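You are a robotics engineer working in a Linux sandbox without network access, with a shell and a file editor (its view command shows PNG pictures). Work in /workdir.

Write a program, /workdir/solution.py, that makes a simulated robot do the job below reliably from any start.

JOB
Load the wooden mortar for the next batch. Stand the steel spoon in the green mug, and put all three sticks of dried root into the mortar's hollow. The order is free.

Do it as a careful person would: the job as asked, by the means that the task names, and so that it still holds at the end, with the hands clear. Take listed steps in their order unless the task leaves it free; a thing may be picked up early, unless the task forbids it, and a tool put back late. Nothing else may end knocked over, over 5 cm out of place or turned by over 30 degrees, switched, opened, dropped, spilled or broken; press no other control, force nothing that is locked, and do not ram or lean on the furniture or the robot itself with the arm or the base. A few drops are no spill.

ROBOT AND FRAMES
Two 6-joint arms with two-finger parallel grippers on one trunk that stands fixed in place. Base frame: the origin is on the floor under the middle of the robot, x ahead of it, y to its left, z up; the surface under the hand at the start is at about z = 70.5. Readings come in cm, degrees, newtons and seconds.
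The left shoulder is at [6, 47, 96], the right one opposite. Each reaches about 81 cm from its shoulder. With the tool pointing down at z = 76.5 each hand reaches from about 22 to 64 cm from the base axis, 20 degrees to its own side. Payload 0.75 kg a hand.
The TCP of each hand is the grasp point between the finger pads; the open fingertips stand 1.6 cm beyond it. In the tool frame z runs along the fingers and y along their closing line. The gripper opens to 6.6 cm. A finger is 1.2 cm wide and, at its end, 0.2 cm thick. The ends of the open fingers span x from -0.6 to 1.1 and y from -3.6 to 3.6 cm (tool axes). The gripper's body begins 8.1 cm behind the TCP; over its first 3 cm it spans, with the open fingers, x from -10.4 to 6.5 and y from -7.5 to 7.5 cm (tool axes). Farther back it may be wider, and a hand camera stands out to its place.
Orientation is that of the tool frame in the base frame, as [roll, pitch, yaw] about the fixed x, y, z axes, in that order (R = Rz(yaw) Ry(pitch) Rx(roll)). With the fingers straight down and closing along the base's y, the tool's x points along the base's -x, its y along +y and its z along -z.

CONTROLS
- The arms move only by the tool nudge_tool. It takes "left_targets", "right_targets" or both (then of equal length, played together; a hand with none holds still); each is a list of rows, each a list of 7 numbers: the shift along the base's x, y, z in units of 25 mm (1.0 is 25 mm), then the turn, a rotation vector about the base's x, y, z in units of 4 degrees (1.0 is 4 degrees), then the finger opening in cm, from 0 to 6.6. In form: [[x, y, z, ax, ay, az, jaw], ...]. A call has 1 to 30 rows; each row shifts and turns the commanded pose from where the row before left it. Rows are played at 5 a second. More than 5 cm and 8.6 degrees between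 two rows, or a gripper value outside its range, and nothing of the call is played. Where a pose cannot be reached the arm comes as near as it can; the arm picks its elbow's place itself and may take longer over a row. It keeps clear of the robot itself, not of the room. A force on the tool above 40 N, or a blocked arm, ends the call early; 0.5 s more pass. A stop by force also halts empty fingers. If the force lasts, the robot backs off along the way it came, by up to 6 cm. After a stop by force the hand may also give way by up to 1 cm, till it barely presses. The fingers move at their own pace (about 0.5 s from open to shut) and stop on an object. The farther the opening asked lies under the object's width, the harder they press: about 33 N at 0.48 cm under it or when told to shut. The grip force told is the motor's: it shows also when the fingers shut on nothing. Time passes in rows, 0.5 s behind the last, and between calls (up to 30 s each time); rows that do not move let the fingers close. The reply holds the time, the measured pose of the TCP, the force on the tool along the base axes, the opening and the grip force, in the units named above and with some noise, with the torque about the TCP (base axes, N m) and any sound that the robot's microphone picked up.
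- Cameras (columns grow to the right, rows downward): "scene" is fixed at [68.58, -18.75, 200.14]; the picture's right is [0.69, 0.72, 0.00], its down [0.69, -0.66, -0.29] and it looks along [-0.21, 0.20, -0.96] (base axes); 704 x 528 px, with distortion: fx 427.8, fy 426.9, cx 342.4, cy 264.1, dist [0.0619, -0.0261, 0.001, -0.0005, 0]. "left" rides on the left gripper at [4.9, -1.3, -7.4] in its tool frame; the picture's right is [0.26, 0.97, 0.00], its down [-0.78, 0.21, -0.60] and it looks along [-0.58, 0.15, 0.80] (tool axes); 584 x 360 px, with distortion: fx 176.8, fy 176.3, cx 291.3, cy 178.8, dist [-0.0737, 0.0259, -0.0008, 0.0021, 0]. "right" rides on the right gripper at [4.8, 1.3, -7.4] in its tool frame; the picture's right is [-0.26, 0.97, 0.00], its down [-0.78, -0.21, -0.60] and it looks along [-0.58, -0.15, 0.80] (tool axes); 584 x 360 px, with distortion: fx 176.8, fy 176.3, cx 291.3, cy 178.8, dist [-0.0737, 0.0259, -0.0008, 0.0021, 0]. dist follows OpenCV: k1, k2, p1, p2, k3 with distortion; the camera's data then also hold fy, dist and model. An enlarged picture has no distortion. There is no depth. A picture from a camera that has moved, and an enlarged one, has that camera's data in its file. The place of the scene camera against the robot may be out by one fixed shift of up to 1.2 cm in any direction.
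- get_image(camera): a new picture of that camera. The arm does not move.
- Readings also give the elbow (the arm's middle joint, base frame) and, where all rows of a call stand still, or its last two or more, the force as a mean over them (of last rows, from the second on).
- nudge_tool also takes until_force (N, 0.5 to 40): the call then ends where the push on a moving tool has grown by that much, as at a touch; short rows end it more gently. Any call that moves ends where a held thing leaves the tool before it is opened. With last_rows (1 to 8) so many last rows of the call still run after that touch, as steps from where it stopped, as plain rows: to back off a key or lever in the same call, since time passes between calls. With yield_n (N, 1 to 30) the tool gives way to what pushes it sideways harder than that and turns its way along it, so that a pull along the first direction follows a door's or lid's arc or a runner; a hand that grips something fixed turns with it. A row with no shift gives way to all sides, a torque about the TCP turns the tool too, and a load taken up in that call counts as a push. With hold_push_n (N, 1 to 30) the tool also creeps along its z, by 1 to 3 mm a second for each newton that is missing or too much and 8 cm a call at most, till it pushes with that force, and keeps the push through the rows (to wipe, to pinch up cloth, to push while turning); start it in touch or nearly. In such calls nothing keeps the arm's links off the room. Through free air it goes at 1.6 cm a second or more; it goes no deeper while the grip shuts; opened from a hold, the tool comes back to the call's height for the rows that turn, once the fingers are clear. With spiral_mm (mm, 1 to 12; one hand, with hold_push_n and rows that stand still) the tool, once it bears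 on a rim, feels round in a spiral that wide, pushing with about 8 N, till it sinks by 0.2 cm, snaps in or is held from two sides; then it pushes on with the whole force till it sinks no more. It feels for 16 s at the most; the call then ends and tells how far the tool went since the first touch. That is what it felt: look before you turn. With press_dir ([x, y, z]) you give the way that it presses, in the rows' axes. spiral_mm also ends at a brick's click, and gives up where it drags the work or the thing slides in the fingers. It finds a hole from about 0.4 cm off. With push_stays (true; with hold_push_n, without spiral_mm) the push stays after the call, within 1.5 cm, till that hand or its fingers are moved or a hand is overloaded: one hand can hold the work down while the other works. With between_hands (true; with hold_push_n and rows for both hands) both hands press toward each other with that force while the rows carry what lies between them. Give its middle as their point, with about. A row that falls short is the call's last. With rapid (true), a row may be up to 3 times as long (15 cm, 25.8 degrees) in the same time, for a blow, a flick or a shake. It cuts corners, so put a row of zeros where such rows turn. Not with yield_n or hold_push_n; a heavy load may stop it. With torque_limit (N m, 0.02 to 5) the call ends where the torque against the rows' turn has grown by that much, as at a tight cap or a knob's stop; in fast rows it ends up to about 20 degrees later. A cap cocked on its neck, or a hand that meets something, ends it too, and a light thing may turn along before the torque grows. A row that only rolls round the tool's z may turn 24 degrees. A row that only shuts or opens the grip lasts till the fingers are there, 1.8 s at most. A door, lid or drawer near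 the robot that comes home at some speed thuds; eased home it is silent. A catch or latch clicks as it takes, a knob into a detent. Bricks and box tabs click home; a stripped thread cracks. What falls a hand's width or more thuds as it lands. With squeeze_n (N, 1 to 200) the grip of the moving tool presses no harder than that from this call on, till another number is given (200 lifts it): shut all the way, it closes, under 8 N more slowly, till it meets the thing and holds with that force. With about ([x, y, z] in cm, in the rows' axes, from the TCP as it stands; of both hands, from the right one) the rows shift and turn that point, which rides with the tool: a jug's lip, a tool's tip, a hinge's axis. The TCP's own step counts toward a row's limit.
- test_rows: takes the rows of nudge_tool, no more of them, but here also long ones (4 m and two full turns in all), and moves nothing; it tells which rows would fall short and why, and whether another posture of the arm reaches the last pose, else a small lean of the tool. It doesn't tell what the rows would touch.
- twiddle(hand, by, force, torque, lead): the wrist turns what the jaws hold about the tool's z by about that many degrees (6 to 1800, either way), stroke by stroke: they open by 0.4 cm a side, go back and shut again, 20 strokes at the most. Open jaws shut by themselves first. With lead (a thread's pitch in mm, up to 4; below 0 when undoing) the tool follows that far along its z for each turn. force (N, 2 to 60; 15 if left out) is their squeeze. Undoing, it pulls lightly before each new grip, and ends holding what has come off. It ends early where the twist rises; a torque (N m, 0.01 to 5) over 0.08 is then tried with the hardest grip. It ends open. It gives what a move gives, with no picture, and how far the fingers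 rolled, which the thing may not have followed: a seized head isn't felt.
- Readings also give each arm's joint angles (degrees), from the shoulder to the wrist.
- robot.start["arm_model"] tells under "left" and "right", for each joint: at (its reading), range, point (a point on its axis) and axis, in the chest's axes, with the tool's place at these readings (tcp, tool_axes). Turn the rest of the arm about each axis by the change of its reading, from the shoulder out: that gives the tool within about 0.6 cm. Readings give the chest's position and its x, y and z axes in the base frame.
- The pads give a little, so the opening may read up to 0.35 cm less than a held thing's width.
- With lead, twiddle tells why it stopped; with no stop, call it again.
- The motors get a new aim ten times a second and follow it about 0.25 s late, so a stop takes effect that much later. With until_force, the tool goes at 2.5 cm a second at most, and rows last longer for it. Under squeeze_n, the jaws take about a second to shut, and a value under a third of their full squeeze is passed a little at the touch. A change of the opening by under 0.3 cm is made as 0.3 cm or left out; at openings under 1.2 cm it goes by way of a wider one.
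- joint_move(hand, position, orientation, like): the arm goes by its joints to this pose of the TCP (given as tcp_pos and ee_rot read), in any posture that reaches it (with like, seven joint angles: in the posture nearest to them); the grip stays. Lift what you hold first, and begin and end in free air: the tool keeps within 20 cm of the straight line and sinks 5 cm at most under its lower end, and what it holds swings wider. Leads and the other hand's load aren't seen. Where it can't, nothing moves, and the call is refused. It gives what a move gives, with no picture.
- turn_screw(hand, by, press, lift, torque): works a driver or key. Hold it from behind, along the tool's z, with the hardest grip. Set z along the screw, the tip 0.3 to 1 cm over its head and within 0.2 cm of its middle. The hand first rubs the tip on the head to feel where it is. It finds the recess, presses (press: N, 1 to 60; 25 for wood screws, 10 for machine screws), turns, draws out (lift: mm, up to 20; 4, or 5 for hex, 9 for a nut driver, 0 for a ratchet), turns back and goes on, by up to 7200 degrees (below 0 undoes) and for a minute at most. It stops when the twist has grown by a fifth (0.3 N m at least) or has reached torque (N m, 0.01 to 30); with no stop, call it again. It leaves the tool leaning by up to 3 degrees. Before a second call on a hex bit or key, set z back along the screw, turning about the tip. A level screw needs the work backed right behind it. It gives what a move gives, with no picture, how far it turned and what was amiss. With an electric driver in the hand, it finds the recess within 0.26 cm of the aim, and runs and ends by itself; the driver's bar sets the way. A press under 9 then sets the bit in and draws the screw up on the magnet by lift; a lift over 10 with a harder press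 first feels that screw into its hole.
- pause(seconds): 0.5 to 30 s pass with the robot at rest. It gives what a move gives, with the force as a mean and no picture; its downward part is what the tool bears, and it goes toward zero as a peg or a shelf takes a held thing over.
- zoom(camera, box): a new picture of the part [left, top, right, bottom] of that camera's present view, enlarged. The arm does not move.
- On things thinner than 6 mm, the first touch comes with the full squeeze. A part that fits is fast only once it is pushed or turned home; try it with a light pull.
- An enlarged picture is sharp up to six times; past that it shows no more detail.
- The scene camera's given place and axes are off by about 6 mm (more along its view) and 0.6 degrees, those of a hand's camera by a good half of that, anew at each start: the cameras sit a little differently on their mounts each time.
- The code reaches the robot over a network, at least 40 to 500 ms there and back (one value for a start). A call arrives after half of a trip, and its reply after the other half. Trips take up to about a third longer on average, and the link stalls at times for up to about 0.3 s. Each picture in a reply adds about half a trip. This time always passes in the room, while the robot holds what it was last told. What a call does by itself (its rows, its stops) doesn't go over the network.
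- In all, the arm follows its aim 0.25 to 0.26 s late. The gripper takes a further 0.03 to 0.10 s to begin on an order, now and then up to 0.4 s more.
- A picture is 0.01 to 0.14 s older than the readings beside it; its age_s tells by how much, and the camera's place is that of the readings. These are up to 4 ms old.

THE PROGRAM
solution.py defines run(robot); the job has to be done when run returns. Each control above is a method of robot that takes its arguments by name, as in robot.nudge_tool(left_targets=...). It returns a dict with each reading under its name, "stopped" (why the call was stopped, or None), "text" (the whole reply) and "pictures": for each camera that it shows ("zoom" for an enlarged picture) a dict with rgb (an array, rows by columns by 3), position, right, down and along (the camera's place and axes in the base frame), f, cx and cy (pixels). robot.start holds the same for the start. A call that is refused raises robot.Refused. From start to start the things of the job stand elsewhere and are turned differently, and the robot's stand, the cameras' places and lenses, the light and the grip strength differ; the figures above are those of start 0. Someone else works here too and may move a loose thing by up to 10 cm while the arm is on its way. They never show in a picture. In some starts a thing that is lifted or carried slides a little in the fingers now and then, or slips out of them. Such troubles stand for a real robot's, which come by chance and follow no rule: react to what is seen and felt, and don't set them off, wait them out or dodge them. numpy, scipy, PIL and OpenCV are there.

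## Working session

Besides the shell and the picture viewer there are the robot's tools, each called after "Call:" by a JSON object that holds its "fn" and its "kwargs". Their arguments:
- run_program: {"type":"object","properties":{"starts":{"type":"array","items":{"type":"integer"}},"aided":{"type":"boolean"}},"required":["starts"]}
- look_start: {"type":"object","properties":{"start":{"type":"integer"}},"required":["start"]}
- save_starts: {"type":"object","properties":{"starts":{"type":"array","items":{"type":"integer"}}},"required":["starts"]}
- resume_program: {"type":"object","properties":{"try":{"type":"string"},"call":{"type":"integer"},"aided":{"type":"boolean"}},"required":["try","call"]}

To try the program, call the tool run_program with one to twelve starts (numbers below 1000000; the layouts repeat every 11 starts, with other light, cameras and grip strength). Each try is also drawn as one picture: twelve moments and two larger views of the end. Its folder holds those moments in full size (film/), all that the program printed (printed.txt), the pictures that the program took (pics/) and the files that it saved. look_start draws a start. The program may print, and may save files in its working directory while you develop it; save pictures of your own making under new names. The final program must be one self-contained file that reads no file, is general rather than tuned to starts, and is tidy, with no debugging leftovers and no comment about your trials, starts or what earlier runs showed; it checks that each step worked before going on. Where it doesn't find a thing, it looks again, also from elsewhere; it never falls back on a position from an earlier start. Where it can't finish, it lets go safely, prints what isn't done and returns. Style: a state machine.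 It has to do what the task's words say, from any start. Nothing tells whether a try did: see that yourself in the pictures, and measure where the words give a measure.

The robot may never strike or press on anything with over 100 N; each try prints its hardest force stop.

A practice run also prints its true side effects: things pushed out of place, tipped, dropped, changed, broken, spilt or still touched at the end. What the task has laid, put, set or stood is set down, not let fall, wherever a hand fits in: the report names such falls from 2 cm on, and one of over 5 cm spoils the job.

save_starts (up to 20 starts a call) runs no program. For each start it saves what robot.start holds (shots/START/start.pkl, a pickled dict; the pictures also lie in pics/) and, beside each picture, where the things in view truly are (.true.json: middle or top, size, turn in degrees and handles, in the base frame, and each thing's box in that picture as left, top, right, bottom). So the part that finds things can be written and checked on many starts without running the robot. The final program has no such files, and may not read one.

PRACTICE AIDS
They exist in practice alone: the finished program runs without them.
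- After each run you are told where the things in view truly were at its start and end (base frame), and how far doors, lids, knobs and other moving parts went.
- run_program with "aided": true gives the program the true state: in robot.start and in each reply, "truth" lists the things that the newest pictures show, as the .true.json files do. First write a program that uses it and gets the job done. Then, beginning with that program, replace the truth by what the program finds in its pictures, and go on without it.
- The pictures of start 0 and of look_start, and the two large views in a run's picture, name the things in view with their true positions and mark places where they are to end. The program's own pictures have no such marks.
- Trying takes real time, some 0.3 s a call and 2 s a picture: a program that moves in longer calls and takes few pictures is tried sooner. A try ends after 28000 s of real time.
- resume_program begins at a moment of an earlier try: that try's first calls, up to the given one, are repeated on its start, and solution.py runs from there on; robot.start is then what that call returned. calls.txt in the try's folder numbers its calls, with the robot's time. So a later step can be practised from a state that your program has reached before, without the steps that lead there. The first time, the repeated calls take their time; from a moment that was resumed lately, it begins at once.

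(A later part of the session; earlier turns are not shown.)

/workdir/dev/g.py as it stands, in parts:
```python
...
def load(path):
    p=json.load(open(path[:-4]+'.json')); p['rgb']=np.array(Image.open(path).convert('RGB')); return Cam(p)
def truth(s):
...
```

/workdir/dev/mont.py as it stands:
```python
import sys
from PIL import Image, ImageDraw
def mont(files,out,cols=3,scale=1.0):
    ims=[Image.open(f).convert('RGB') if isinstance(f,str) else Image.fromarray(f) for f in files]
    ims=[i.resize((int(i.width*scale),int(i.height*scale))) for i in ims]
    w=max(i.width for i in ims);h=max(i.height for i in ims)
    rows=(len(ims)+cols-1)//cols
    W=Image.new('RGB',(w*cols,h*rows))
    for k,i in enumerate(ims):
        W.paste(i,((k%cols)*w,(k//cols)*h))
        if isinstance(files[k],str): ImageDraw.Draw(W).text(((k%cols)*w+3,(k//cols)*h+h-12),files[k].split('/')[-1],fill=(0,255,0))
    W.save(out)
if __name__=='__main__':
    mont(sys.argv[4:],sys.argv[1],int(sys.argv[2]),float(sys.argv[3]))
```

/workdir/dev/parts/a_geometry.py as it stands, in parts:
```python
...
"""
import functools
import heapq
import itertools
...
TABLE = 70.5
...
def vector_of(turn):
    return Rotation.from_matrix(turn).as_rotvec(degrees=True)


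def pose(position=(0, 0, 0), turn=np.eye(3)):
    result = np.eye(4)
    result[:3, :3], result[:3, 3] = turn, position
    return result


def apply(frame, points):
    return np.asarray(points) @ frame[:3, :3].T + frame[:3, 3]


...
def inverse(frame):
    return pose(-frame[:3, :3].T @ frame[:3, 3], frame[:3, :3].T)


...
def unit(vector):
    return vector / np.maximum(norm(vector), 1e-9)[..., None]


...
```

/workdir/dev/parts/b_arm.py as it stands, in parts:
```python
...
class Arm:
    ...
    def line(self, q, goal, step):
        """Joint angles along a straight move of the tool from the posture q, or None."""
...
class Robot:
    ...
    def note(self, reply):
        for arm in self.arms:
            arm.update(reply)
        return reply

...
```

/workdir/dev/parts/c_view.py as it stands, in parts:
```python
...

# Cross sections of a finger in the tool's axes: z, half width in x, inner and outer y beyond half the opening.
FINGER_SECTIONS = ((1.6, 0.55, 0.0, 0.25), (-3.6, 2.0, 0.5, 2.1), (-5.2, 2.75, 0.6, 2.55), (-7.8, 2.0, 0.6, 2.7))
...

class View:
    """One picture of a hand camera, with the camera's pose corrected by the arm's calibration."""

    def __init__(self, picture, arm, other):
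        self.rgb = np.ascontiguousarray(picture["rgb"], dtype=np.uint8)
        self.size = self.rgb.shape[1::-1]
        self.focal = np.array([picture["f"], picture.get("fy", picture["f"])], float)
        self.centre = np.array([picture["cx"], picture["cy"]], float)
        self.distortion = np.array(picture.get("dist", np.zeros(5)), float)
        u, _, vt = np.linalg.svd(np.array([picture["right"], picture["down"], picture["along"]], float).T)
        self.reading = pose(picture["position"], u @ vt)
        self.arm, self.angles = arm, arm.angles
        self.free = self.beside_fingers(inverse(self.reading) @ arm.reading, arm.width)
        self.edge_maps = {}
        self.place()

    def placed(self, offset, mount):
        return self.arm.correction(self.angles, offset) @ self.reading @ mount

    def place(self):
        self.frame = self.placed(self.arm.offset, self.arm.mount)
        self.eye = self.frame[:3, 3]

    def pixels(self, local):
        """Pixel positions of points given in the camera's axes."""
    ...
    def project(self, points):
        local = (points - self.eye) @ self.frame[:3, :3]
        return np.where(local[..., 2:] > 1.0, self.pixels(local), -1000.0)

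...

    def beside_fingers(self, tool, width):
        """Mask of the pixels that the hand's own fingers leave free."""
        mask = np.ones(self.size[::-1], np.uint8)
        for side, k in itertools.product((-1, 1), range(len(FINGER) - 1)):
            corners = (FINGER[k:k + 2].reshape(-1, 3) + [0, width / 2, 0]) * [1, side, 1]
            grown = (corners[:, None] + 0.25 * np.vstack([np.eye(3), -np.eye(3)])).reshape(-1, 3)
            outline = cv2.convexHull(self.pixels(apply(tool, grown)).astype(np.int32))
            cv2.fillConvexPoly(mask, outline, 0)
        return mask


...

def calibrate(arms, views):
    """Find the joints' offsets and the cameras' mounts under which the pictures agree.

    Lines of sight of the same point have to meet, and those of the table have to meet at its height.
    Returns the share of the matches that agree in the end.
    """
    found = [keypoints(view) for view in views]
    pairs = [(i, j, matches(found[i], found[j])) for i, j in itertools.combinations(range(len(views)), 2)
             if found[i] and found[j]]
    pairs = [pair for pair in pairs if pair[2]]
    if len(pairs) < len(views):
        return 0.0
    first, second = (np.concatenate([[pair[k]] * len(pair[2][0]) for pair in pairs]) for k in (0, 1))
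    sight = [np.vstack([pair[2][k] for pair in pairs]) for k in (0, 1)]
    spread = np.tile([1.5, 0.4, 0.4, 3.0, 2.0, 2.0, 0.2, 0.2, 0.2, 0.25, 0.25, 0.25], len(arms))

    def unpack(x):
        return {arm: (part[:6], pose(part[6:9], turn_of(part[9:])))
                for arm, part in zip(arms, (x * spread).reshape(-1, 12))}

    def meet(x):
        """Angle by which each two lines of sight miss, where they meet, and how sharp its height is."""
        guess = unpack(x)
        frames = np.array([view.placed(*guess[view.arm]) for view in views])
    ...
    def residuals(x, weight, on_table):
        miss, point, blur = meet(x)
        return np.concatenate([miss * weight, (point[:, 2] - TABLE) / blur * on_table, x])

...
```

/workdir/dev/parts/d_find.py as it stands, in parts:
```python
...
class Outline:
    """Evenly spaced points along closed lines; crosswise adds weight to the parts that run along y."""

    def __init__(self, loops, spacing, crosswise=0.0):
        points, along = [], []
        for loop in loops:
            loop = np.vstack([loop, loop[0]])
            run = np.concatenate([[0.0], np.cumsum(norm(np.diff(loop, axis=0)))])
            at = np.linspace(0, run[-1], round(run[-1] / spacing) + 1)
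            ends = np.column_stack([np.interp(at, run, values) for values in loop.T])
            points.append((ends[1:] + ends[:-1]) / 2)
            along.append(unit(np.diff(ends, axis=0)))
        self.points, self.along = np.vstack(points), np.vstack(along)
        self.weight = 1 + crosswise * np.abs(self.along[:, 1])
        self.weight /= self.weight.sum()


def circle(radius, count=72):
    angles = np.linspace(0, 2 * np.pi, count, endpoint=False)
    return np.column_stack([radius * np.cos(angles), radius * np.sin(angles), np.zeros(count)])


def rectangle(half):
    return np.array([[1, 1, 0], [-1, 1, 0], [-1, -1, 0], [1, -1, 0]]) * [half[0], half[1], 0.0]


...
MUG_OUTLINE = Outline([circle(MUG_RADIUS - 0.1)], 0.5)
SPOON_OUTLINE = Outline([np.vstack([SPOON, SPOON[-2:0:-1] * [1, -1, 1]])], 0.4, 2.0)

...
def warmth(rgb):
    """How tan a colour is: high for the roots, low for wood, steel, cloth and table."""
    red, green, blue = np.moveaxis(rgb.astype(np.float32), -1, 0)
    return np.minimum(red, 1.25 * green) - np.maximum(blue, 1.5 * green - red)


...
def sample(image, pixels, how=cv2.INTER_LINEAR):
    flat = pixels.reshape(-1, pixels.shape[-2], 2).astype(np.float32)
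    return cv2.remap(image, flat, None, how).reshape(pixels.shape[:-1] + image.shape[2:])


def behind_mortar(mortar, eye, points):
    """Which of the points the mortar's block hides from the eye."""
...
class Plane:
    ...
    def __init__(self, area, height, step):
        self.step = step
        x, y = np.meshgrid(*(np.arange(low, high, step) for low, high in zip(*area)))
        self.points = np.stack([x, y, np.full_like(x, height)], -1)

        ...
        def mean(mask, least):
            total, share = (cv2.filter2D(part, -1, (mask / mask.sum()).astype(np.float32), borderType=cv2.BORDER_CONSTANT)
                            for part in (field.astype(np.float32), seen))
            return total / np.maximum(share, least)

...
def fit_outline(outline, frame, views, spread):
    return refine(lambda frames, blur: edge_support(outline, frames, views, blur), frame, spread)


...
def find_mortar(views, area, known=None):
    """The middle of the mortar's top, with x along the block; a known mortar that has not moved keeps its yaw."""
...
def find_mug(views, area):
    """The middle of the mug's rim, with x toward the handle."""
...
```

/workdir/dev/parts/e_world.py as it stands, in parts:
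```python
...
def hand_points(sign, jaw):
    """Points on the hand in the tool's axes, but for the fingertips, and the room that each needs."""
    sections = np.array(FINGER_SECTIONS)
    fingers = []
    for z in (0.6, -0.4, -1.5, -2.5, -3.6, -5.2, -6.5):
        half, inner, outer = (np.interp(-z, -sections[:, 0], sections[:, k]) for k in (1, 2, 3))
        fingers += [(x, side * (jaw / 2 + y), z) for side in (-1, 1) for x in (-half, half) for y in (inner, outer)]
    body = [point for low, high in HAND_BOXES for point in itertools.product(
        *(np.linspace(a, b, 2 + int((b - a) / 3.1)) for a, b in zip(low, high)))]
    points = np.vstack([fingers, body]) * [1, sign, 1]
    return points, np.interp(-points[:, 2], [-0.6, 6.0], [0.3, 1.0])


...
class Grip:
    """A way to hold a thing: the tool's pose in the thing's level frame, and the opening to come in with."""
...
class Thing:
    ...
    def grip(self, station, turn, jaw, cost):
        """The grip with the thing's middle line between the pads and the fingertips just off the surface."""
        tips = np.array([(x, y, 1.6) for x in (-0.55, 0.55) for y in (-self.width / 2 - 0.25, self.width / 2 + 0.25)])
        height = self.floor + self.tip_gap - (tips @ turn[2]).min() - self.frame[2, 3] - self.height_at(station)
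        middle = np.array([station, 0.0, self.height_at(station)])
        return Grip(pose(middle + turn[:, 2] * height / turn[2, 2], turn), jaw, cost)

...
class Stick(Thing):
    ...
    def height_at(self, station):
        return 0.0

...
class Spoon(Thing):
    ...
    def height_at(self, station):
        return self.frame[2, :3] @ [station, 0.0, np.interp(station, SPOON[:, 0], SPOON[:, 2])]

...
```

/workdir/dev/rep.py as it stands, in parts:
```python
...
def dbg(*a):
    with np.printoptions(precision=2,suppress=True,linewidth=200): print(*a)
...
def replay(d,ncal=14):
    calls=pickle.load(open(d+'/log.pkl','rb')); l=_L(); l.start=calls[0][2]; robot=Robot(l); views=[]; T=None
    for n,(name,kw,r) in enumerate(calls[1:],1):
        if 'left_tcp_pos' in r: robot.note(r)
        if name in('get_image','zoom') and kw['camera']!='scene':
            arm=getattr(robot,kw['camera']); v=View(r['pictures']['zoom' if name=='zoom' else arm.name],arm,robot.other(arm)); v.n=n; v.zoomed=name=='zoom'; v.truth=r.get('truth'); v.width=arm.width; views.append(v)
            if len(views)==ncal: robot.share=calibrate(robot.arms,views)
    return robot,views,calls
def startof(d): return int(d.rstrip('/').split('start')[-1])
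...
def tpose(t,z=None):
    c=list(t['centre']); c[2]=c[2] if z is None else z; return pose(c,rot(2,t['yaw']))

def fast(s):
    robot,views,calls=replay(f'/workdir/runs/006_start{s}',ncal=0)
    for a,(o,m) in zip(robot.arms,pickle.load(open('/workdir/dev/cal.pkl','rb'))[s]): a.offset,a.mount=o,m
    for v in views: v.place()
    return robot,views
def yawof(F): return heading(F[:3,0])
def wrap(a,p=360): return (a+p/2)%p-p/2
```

View /workdir/v/m1.png

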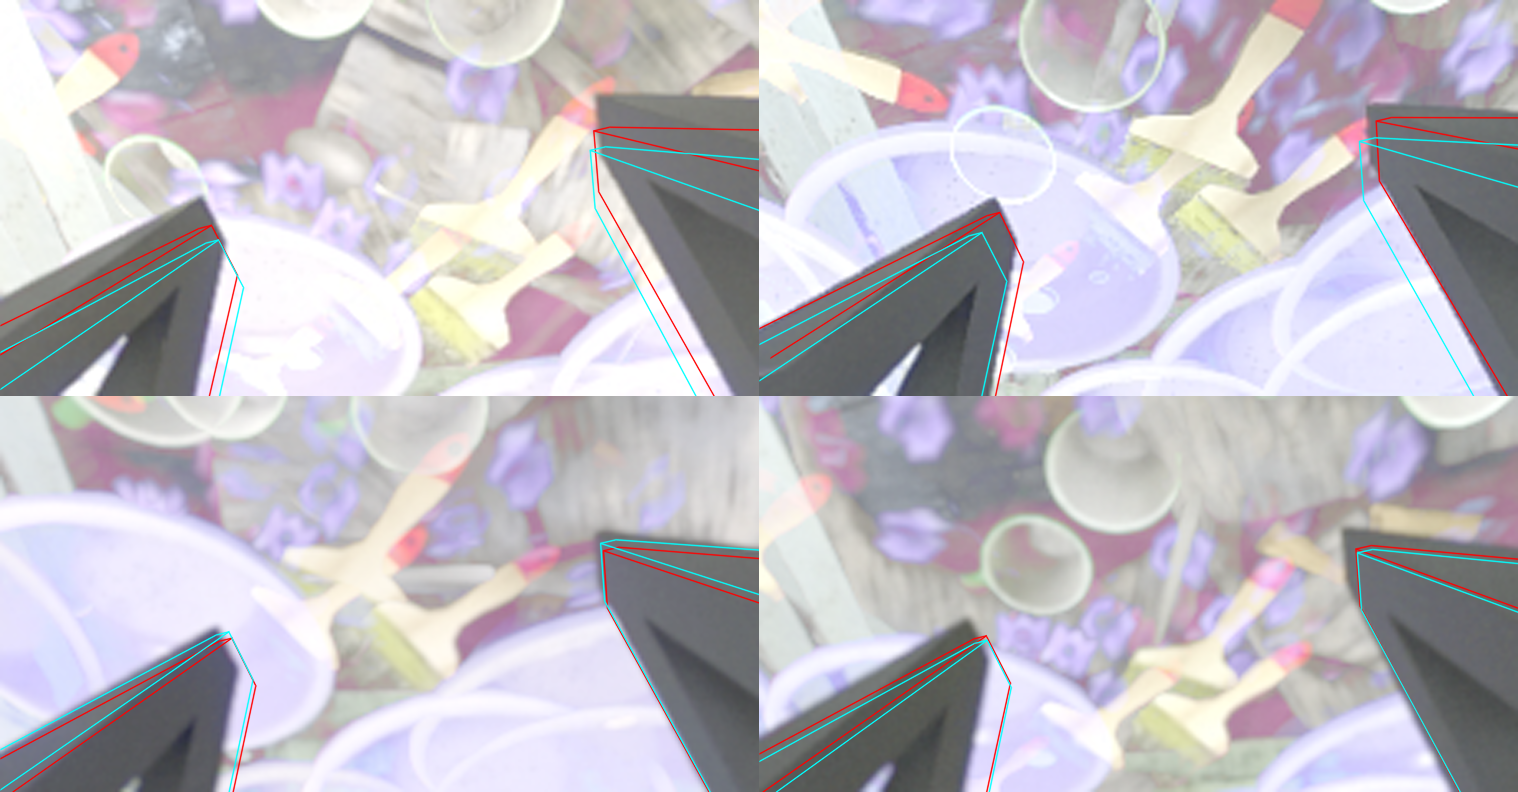

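```bash
cd /workdir && cat > /tmp/a.py <<'E'
exec(open('/workdir/dev/rep.py').read())
C={1:[], -1:[]}
for s in range(22,34):
    r,vs=fast(s); c=pickle.load(open(f'runs/006_start{s}/log.pkl','rb')); r.note([x[2] for x in c if x[0]=='nudge_tool'][0])
    for a in r.arms:
        V=[v for v in vs[:14] if v.arm is a]; v=V[0]
        im=np.max([x.rgb.mean(2) for x in V],0).astype(np.float32)
        M=inverse(v.reading)@a.reading
        for side in(1,-1):
            x,z=np.meshgrid(np.arange(-3,4,.02),np.arange(-3,3.5,.02)); P=np.stack([x,0*x+side*a.sign*a.width/2,z],-1)
            C[side].append(sample(im,v.pixels(apply(M,P))))
pickle.dump(C,open('/tmp/C.pkl','wb'))
ims=[]
for side in (1,-1):
    m=np.mean([c<np.percentile(c,15)+35 for c in C[side]],0); im=cv2.cvtColor((m*255).astype(np.uint8),cv2.COLOR_GRAY2RGB)
    im=cv2.resize(im,None,fx=2,fy=2); e=cv2.Canny((cv2.resize(m,None,fx=2,fy=2)>.5).astype(np.uint8)*255,50,100); im[e>0]=(255,0,0)
    for X in range(-3,4):
        for Z in range(-3,4): cv2.circle(im,(int((X+3)*100),int((Z+3)*100)),4 if X==Z==0 else 2,(0,200,255),-1)
    ims.append(im)
    cnt=max(cv2.findContours((m>.5).astype(np.uint8),cv2.RETR_EXTERNAL,cv2.CHAIN_APPROX_NONE)[0],key=len); print(side,(cv2.approxPolyDP(cnt,3,True)[:,0]*.02-3).round(2).tolist())
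mont(ims,'v/m1.png',2,.8)
E
python3 /tmp/a.py
```

```text
1 [[2.56, -3.0], [-0.84, -3.0], [-0.56, 0.4], [-0.58, 1.1], [-0.7, 1.5], [-0.64, 1.42], [-0.54, 1.64], [-0.52, 1.56], [-0.44, 1.6], [-0.44, 1.94], [-0.28, 2.0], [-0.28, 2.14], [-0.16, 2.14], [-0.16, 2.32], [-0.02, 2.32], [0.06, 2.18], [0.16, 2.32], [0.3, 2.2], [0.58, 1.5], [1.12, 1.0]]
-1 [[-0.9, -3.0], [-0.14, 0.56], [-0.16, 0.82], [0.04, 1.12], [0.42, 1.2], [0.76, 1.12], [1.22, 0.62], [2.32, -3.0]]
```

View /workdir/v/m1.png

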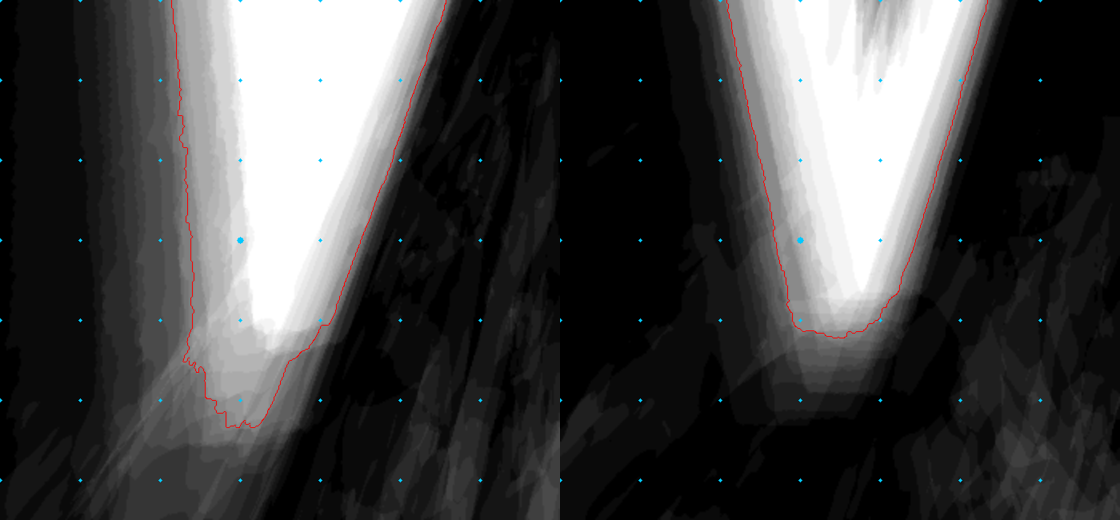

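```bash
cd /workdir && cat > /tmp/a.py <<'E'
exec(open('/workdir/dev/rep.py').read())
I=[]
for s in range(22,34):
    r,vs=fast(s); c=pickle.load(open(f'runs/006_start{s}/log.pkl','rb')); r.note([x[2] for x in c if x[0]=='nudge_tool'][0])
    for a in r.arms:
        V=[v for v in vs[:14] if v.arm is a]; v=V[0]
        im=np.sqrt(np.max([x.rgb.mean(2) for x in V],0).astype(np.float32))
        I.append(dict(v=v,im=im,M=inverse(v.reading)@a.reading,Mc=inverse(a.mount)@inverse(v.reading)@a.reading,w=a.width,sign=a.sign))
Z=[-1.5,1.6,1.6,-1.5]
def poly(p,side,w): return np.array([[p[2*k],side*(w/2+p[2*k+1]),Z[k]] for k in range(4)])
ts=[(0,t) for t in np.linspace(0,.9,8)]+[(1,t) for t in(.25,.5,.75)]+[(2,t) for t in np.linspace(.1,1,8)]
def pts(p,sh,i,key):
    out=[];nr=[]
    for side in(1,-1):
        Q=i['v'].pixels(apply(i[key],poly(p,side,i['w'])+sh))
        P=poly(p,side,i['w'])+sh; ctr=Q.mean(0)
        for k,t in ts:
            out.append(P[k]*(1-t)+P[k+1]*t); d=unit(Q[k+1]-Q[k]); n=np.array([d[1],-d[0]]); nr.append(n*np.sign(n@((Q[k]+Q[k+1])/2-ctr)))
    return i['v'].pixels(apply(i[key],np.array(out))),np.array(nr)
for key in('M','Mc'):
  p=np.array([1.8,1.2,1.0,.2,-.2,.1,-.9,.4]); S=np.zeros((len(I),3))
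  for R in(10,8,5,3,3):
    obs=[]
    for i,sh in zip(I,S):
        u,n=pts(p,sh,i,key); o=np.arange(-R,R+.01,.25); pr=sample(i['im'],u[:,None]+o[None,:,None]*n[:,None]); g=ndimage.gaussian_filter1d(pr,2,axis=1,order=1)
        obs.append((u+o[g.argmax(1)][:,None]*n,n))
    def res(x):
        return np.concatenate([((pts(x[:8],sh,i,key)[0]-o)*n).sum(1) for i,sh,(o,n) in zip(I,x[8:].reshape(-1,3),obs)]+[x[8:]*2,x[8:].reshape(-1,3).mean(0)*20])
    f=least_squares(res,np.r_[p,S.ravel()],loss='soft_l1',f_scale=.4,max_nfev=6); p=f.x[:8]; S=f.x[8:].reshape(-1,3)
  dbg(key,p,'rms',np.median(np.abs(f.fun)),'shift mean',S.mean(0),'std',S.std(0)); dbg(S.T)
E
timeout 550 python3 -u /tmp/a.py
```

```text
M [ 1.48  1.59  0.93  0.01 -0.1  -0.   -1.19  0.3 ] rms 0.20888594614945857 shift mean [ 0.   -0.07 -0.  ] std [0.2  0.24 0.36]
[[ 0.13 -0.09 -0.07 -0.02  0.08 -0.11  0.13  0.1  -0.21  0.05 -0.48 -0.19 -0.09  0.44 -0.06 -0.09  0.06  0.3  -0.24  0.06 -0.11  0.21 -0.13  0.35]
 [ 0.33 -0.09 -0.05 -0.09 -0.08 -0.35 -0.04 -0.21  0.13 -0.46  0.25 -0.29  0.47 -0.04 -0.06 -0.16  0.24  0.03  0.04 -0.05 -0.17 -0.63 -0.06 -0.26]
 [-0.79 -0.14 -0.13  0.52 -0.09  0.13 -0.34  0.06 -0.41  0.45 -0.06 -0.3   0.09 -0.48  0.1   0.4   0.14 -0.09  0.79  0.48  0.23  0.05 -0.33 -0.37]]
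Mc [ 1.44  1.55  0.88  0.   -0.13 -0.02 -1.22  0.28] rms 0.1834504349629442 shift mean [ 0.   -0.02 -0.  ] std [0.12 0.16 0.25]
[[-0.06  0.08 -0.02  0.02 -0.08 -0.12 -0.25  0.11 -0.04  0.12 -0.13 -0.1   0.04  0.17 -0.06 -0.15  0.07  0.18 -0.06  0.02  0.01  0.25 -0.06  0.07]
 [ 0.17 -0.1   0.11 -0.24  0.02 -0.07  0.29 -0.19  0.03 -0.32  0.25 -0.18  0.21 -0.06 -0.   -0.1   0.09  0.09 -0.   -0.02 -0.03 -0.35 -0.03 -0.12]
 [-0.44 -0.12 -0.14  0.3  -0.07 -0.02  0.37 -0.01  0.35  0.42 -0.06 -0.27  0.04 -0.31  0.09 -0.42  0.04 -0.12  0.29  0.38  0.21 -0.03 -0.25 -0.3 ]]
```

```bash
cd /workdir && python3 - <<'E'
p='dev/parts/c_view.py'; s=open(p).read()
a=s.index("# Cross sections"); b=s.index("class View")
s=s[:a]+'''# Cross sections of a finger in the tool's axes: z, lowest and highest x, inner and outer y beyond half the opening.
FINGER_SECTIONS = np.array([(1.6, -0.3, 1.0, 0.0, 0.25), (-3.6, -2.0, 2.0, 0.5, 2.1), (-5.2, -2.75, 2.75, 0.6, 2.55),
                            (-7.8, -2.0, 2.0, 0.6, 2.7)])
FINGER = np.array([[(x, y, z) for x in (low, high) for y in (inner, outer)] for z, low, high, inner, outer in FINGER_SECTIONS])
FINGERTIP_EDGE = np.array([(1.47, 1.58, -1.5), (0.92, 0.0, 1.6), (-0.11, 0.0, 1.6), (-1.2, 0.3, -1.5)])
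FINGERTIP = np.array([0.4, 0.0, 1.0])


'''+s[b:]
s=s.replace('''        self.free = self.beside_fingers(inverse(self.reading) @ arm.reading, arm.width)
        self.edge_maps = {}
''','''        self.tool, self.width = inverse(self.reading) @ arm.reading, arm.width
        self.free = self.beside_fingers(inverse(arm.mount) @ self.tool)
        self.edge_maps = {}
''').replace("def beside_fingers(self, tool, width):","def beside_fingers(self, tool):").replace("[0, width / 2, 0]) * [1, side, 1]","[0, self.width / 2, 0]) * [1, side, 1]")
s=s.replace('''def calibrate(arms, views):''','''def fingertips(views):
    """Where the camera that took the pictures sees the middle between its fingertips, in its own axes."""
    view = copy.copy(views[0])
    brightest = np.max([each.rgb for each in views], axis=0)
    view.rgb, view.free, view.edge_maps = 100 + brightest / 8, np.ones_like(view.free), {}
    view.frame, view.eye = np.eye(4), np.zeros(3)
    outline = Outline([(FINGERTIP_EDGE + [0, view.width / 2, 0]) * [1, side, 1] for side in (-1, 1)], 0.25)
    fits = [fit_outline(outline, view.tool @ pose((x, y, 0)), [view], (0.2, 0.2, 0.3, 0, 0, 0))
            for x in (-0.25, 0.25) for y in (-0.3, 0.3)]
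    dbg('tips', np.array([fit[0] for fit in fits]), apply(inverse(view.tool), max(fits, key=lambda fit: fit[0])[1][:3, 3]))
    return apply(max(fits, key=lambda fit: fit[0])[1], FINGERTIP)


def calibrate(arms, views):''')
s=s.replace('''    Lines of sight of the same point have to meet, and those of the table have to meet at its height.
''','''    Lines of sight of the same point have to meet, those of the table have to meet at its height,
    and the fingertips have to be where they are seen.
''')
s=s.replace('''    spread = np.tile([1.5, 0.4, 0.4, 3.0, 2.0, 2.0, 0.2, 0.2, 0.2, 0.25, 0.25, 0.25], len(arms))
''','''    own = {arm: [view for view in views if view.arm is arm] for arm in arms}
    tips = {arm: (fingertips(own[arm]), apply(own[arm][0].tool, FINGERTIP)) for arm in arms}
    spread = np.tile([1.5, 0.4, 0.4, 3.0, 2.0, 2.0, 0.25, 0.25, 0.25, 0.25, 0.25, 0.25], len(arms))
''').replace('''        return np.concatenate([miss * weight, (point[:, 2] - TABLE) / blur * on_table, x])''','''        astray = [(apply(mount, tips[arm][0]) - tips[arm][1]) * [30, 30, 12] for arm, (_, mount) in unpack(x).items()]
        return np.concatenate([miss * weight, (point[:, 2] - TABLE) / blur * on_table, *astray, x])''')
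s=s.replace('''        self.frame = self.placed(self.arm.offset, self.arm.mount)
''','''        self.frame = self.placed(self.arm.offset, self.arm.mount)
        self.free = self.beside_fingers(inverse(self.arm.mount) @ self.tool)
''').replace('''        self.free = self.beside_fingers(inverse(arm.mount) @ self.tool)
''','')
open(p,'w').write(s)
p='dev/parts/a_geometry.py'; s=open(p).read()
s=s.replace("import functools\n","import copy\nimport functools\n"); open(p,'w').write(s)
p='dev/parts/d_find.py'; s=open(p).read()
s=s.replace("along closed lines;","along lines;").replace('''    def __init__(self, loops, spacing''','''    def __init__(self, lines, spacing''').replace('''        for loop in loops:
            loop = np.vstack([loop, loop[0]])
''','''        for line in lines:
''').replace("np.diff(loop, axis=0)","np.diff(line, axis=0)").replace("in loop.T","in line.T")
s=s.replace("count, endpoint=False)","count)").replace("[-1, -1, 0], [1, -1, 0]])","[-1, -1, 0], [1, -1, 0], [1, 1, 0]])").replace("SPOON[-2:0:-1]","SPOON[-2::-1]")
open(p,'w').write(s)
p='dev/parts/e_world.py'; s=open(p).read()
s=s.replace('''    sections = np.array(FINGER_SECTIONS)
''','').replace('''        half, inner, outer = (np.interp(-z, -sections[:, 0], sections[:, k]) for k in (1, 2, 3))
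''','''        low, high, inner, outer = (np.interp(-z, -FINGER_SECTIONS[:, 0], values) for values in FINGER_SECTIONS.T[1:])
''').replace("for x in (-half, half) for y in (inner, outer)]","for x in (low, high) for y in (inner, outer)]")
s=s.replace("tips = np.array([(x, y, 1.6) for x in (-0.55, 0.55) for y in (-self.width / 2 - 0.25, self.width / 2 + 0.25)])","tips = np.vstack([(FINGER[0] + [0, self.width / 2, 0]) * [1, side, 1] for side in (-1, 1)])")
s=s.replace('''        middle = np.array([station, 0.0, self.height_at(station)])
        return Grip(pose(middle + turn[:, 2] * height / turn[2, 2], turn), jaw, cost)''','''        beside = np.array([station, 0.0, self.height_at(station)]) - turn[:, 0] * FINGERTIP[0]
        return Grip(pose(beside + turn[:, 2] * (height - beside[2]) / turn[2, 2], turn), jaw, cost)''').replace(" - self.frame[2, 3] - self.height_at(station)"," - self.frame[2, 3]")
open(p,'w').write(s)
E
cat > /tmp/a.py <<'E'
exec(open('/workdir/dev/rep.py').read())
_d=dbg; D={}
for s in range(22,34):
    r,vs,c=replay(f'runs/006_start{s}'); D[s]=[(a.offset,a.mount) for a in r.arms]; T=truth(s)
    dbg=lambda *a:None
    A=((18,-74),(84,64)); M=find_mortar(vs,A); G=find_mug(vs,A); dbg=_d
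    dbg(s,round(r.share,3),M[:2,3]-T['mortar']['centre'][:2],G[:2,3]-apply(tpose(T['mug']),[-1.8,0,0])[:2],round(wrap(yawof(G)-T['mug']['yaw'])))
pickle.dump(D,open('dev/cal.pkl','wb'))
E
python3 -u /tmp/a.py
```

```text
tips [0.39 0.4  0.4  0.4 ] [ 0.13  0.33 -0.77]
tips [0.47 0.47 0.47 0.47] [-0.1  -0.08 -0.08]
22 0.982 [0.08 0.03] [0.4  0.18] -75
tips [0.47 0.47 0.47 0.47] [-0.06 -0.05 -0.14]
tips [0.51 0.51 0.51 0.51] [-0.01 -0.09  0.54]
23 0.972 [-0.58 -0.44] [-0.85 -0.34] -73
tips [0.39 0.39 0.39 0.39] [ 0.09 -0.07 -0.1 ]
tips [0.49 0.49 0.49 0.49] [-0.1  -0.35  0.13]
24 0.974 [ 0.32 -0.14] [ 0.29 -0.2 ] 39
tips [0.28 0.38 0.21 0.38] [-0.59  0.58  0.53]
tips [0.45 0.45 0.45 0.45] [ 0.1  -0.21  0.12]
25 0.971 [ 0.43 -0.1 ] [ 0.47 -0.  ] -40
tips [0.38 0.38 0.38 0.22] [-0.65 -0.06  0.59]
tips [0.44 0.44 0.44 0.44] [ 0.06 -0.45  0.43]
26 0.977 [-0.02  0.07] [0.04 0.11] 20
tips [0.37 0.37 0.19 0.37] [-0.47  0.24 -0.1 ]
tips [0.5 0.5 0.5 0.5] [-0.18 -0.29 -0.29]
27 0.971 [-0.21 -0.34] [-0.34 -0.2 ] -52
tips [0.38 0.38 0.38 0.38] [-0.08  0.46  0.07]
tips [0.32 0.21 0.42 0.43] [ 0.44 -0.04 -0.48]
28 0.973 [ 0.02 -0.51] [-0.25 -0.34] 33
tips [0.36 0.36 0.36 0.36] [-0.05 -0.07  0.07]
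tips [0.45 0.45 0.45 0.45] [-0.29 -0.13 -0.38]
29 0.96 [-0.08 -0.48] [-0.53 -0.25] 99
tips [0.32 0.32 0.32 0.32] [0.05 0.24 0.17]
tips [0.51 0.51 0.51 0.51] [ 0.32  0.03 -0.11]
30 0.979 [ 0.35 -0.02] [0.26 0.01] 19
tips [0.33 0.33 0.33 0.33] [-0.23  0.04  0.78]
tips [0.47 0.47 0.47 0.47] [ 0.07 -0.05  0.46]
31 0.955 [-0.13  0.12] [0.12 0.47] -103
tips [0.33 0.33 0.33 0.33] [-0.09 -0.17  0.22]
tips [0.49 0.08 0.49 0.47] [ 0.21 -0.63  0.13]
32 0.977 [0.51 0.08] [0.09 0.15] 119
tips [0.31 0.31 0.31 0.31] [-0.13 -0.06 -0.3 ]
tips [0.53 0.53 0.53 0.53] [ 0.37 -0.26 -0.37]
33 0.968 [0.1  0.11] [0.41 0.21] -79
```

```bash
cd /workdir && cat > /tmp/a.py <<'E'
exec(open('/workdir/dev/rep.py').read())
ims=[]
for s in (25,26,27,31,22,28):
    r,vs=fast(s); a=r.left
    V=[v for v in vs[:14] if v.arm is a]; v=V[0]
    im=np.max([x.rgb for x in V],0); x0,y0=185,85
    im=cv2.resize((255*(im[y0:y0+100,x0:x0+230]/255.)**.7).astype(np.uint8),None,fx=3.3,fy=3.3,interpolation=cv2.INTER_CUBIC); k=3.3
    M=inverse(a.mount)@v.tool
    for side in(-1,1):
        p=v.pixels(apply(M,(FINGERTIP_EDGE+[0,v.width/2,0])*[1,side,1]))
        cv2.polylines(im,[((p-[x0,y0]+.5)*k*16).astype(np.int32)],False,(255,0,0),1,cv2.LINE_AA,4)
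    ims.append(im); dbg(s,a.mount[:3,3],vector_of(a.mount[:3,:3]))
mont(ims,'v/m1.png',2,1)
E
python3 /tmp/a.py
```

```text
25 [-0.4  -0.23 -0.76] [ 0.14 -0.05  0.02]
26 [ 0.21 -0.1  -0.79] [0.24 0.11 0.06]
27 [-0.18 -0.47 -0.19] [-0.06  0.42  0.33]
31 [ 0.01  0.19 -0.72] [-0.54  0.01 -0.02]
22 [-0.35 -0.43  0.64] [-0.16  0.05  0.08]
28 [-0.4  -0.08 -0.15] [ 0.2  -0.05 -0.  ]
```

View /workdir/v/m1.png

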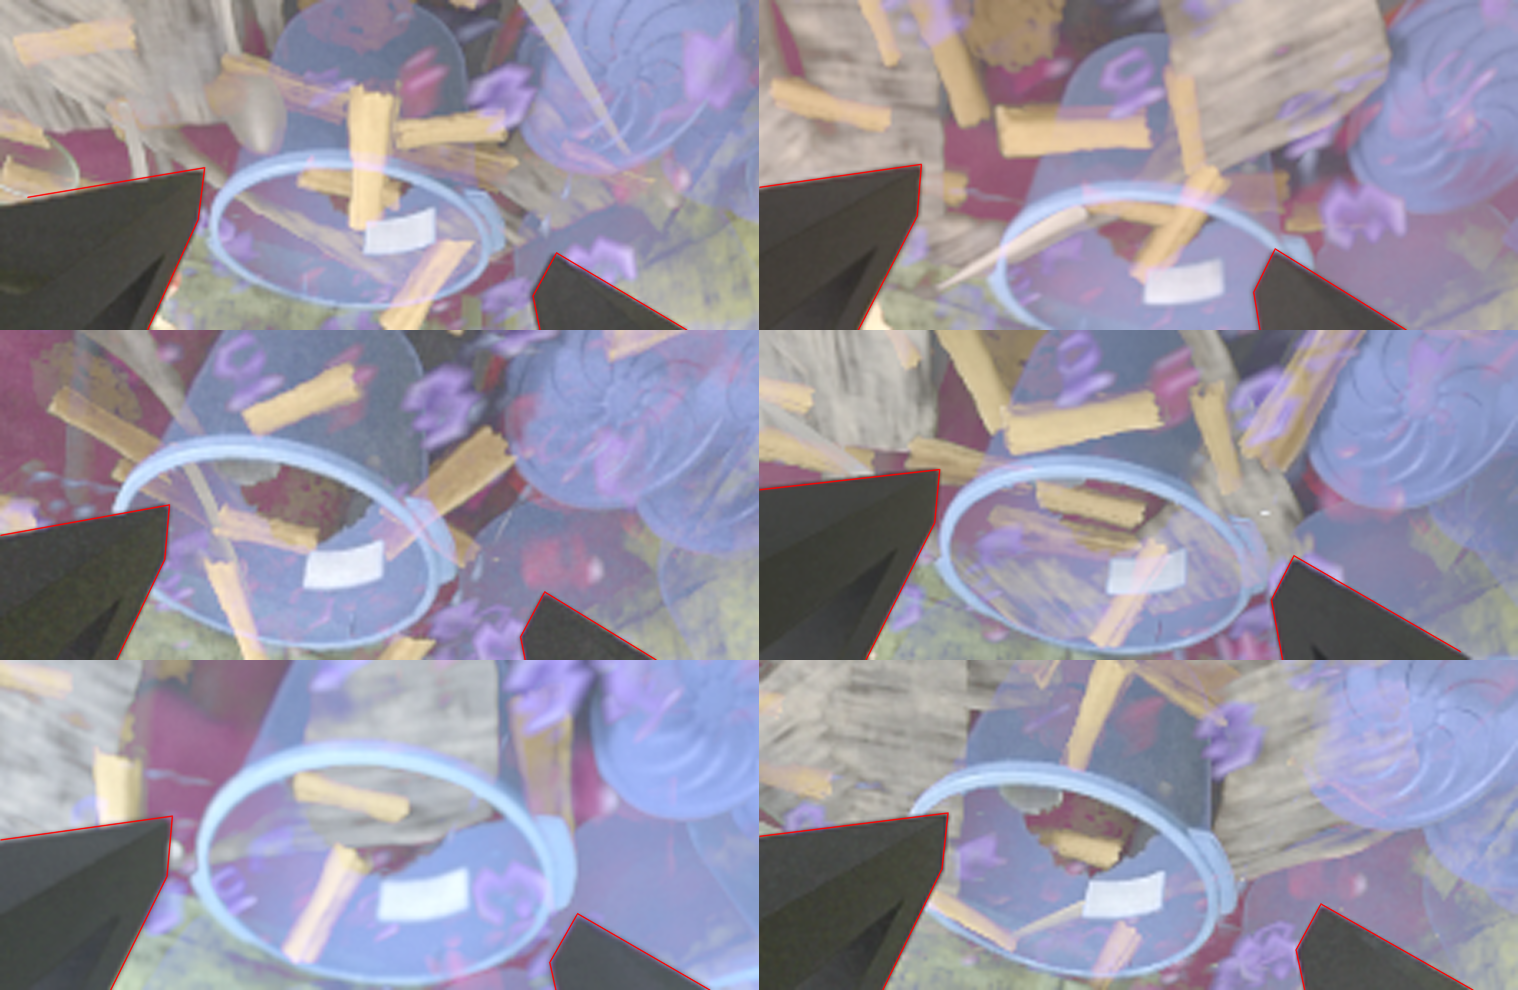

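```bash
cd /workdir && python3 - <<'E'
p='dev/parts/c_view.py'; s=open(p).read()
s=s.replace("0.25, 0.25, 0.25, 0.25, 0.25, 0.25], len","0.35, 0.35, 0.35, 0.3, 0.3, 0.3], len").replace("for x in (-0.25, 0.25) for y in (-0.3, 0.3)]","for x in (-0.5, 0.0, 0.5) for y in (-0.5, 0.0, 0.5)]")
s=s.replace("    dbg('tips', np.array([fit[0] for fit in fits]), apply(inverse(view.tool), max(fits, key=lambda fit: fit[0])[1][:3, 3]))\n","")
open(p,'w').write(s)
E
cat > /tmp/a.py <<'E'
exec(open('/workdir/dev/rep.py').read())
_d=dbg
for d in [f'runs/006_start{s}' for s in range(22,34)]+['runs/007_start35','runs/007_start34']:
    s=startof(d)
    r,vs=fast(s) if s<34 else replay(d)[:2]
    vs=vs[:14]; T=truth(s); M=tpose(T['mortar'],83)
    def col(P,arm,occ=True):
        out=[]
        for v in vs:
            if v.arm is not arm: continue
            u=v.project(P); ok=(sample(v.free,u[None],0)[0]>0)&(unit(v.eye-P)[:,2]>.6)
            if occ: ok&=~behind_mortar(M,v.eye,P)
            if ok.sum()>2: out.append(np.median(sample(v.rgb,u[None])[0][ok],0))
        return np.array(out).reshape(-1,3)
    def f(c): 
        if not len(c): return '-'
        w=warmth(c)/(c[:,0]+40); h=(c[:,0]-c[:,1])/(c[:,0]-c[:,2]+1); return f"R{np.median(c[:,0]):.0f} w{w.min():.2f}-{w.max():.2f} h{np.median(h):.2f}"
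    line=np.array([(x,y,.8) for x in np.linspace(-3,3,7) for y in(-.5,0,.5)])
    top=apply(M,np.array([(x,y,0) for x in(-15,-13,13,15) for y in(-6,-3,3)]))
    print(s,'|'.join(f(col(apply(tpose(t),line),r.left)) for t in T['sticks']),'|| top',f(col(top,r.left,0)),f(col(top,r.right,0)))
E
python3 /tmp/a.py
```

```text
22 R228 w0.21-0.22 h0.26|R200 w0.21-0.24 h0.27|R148 w0.25-0.27 h0.35 || top R170 w-0.06--0.06 h0.53 R152 w-0.02-0.02 h0.33
23 R243 w0.25-0.31 h0.37|R226 w0.30-0.31 h0.38|R180 w0.31-0.33 h0.43 || top R197 w0.05-0.06 h0.60 R184 w0.04-0.07 h0.64
24 R198 w0.33-0.34 h0.38|R162 w0.33-0.37 h0.37|R125 w0.33-0.36 h0.43 || top R152 w0.07-0.11 h0.53 R187 w0.11-0.14 h0.51
25 R209 w0.32-0.33 h0.37|R196 w0.32-0.33 h0.38|R150 w0.34-0.35 h0.40 || top R160 w0.06-0.08 h0.53 R148 w0.03-0.05 h0.00
26 R207 w0.35-0.36 h0.43|R202 w0.35-0.37 h0.44|R152 w0.33-0.35 h0.48 || top R161 w0.12-0.12 h0.60 R140 w0.02-0.05 h0.25
27 R190 w0.30-0.33 h0.34|R189 w0.29-0.32 h0.35|R145 w0.32-0.34 h0.40 || top R162 w0.05-0.05 h0.52 R149 w-0.04--0.02 h1.12
28 R188 w0.28-0.32 h0.31|R182 w0.28-0.33 h0.33|R138 w0.33-0.33 h0.38 || top R139 w0.03-0.05 h0.23 R148 w0.10-0.13 h0.40
29 R198 w0.29-0.31 h0.36|R176 w0.28-0.32 h0.34|R138 w0.32-0.34 h0.44 || top R150 w0.02-0.04 h0.53 R117 w0.01-0.04 h0.16
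30 R234 w0.31-0.34 h0.37|R207 w0.32-0.34 h0.39|R179 w0.34-0.36 h0.41 || top R186 w0.06-0.08 h0.65 R169 w0.08-0.13 h0.58
31 R195 w0.29-0.32 h0.31|R190 w0.26-0.31 h0.33|R124 w0.27-0.32 h0.40 || top R163 w0.02-0.06 h0.40 R100 w0.02-0.06 h-0.25
32 R180 w0.32-0.33 h0.33|R190 w0.32-0.34 h0.33|R138 w0.34-0.36 h0.38 || top R140 w0.06-0.09 h0.32 R173 w0.05-0.08 h0.27
33 R203 w0.26-0.29 h0.26|R174 w0.26-0.28 h0.27|R130 w0.29-0.30 h0.36 || top R149 w-0.00-0.00 h-4.25 R144 w0.04-0.07 h0.14
35 R168 w0.26-0.28 h0.28|R128 w0.27-0.30 h0.25|R110 w0.29-0.31 h0.38 || top R122 w0.02-0.03 h-0.40 R150 w0.01-0.01 h-1.10
34 R229 w0.30-0.31 h0.32|R200 w0.29-0.31 h0.32|R168 w0.31-0.34 h0.35 || top R171 w0.05-0.05 h0.27 R192 w0.06-0.09 h0.34
```

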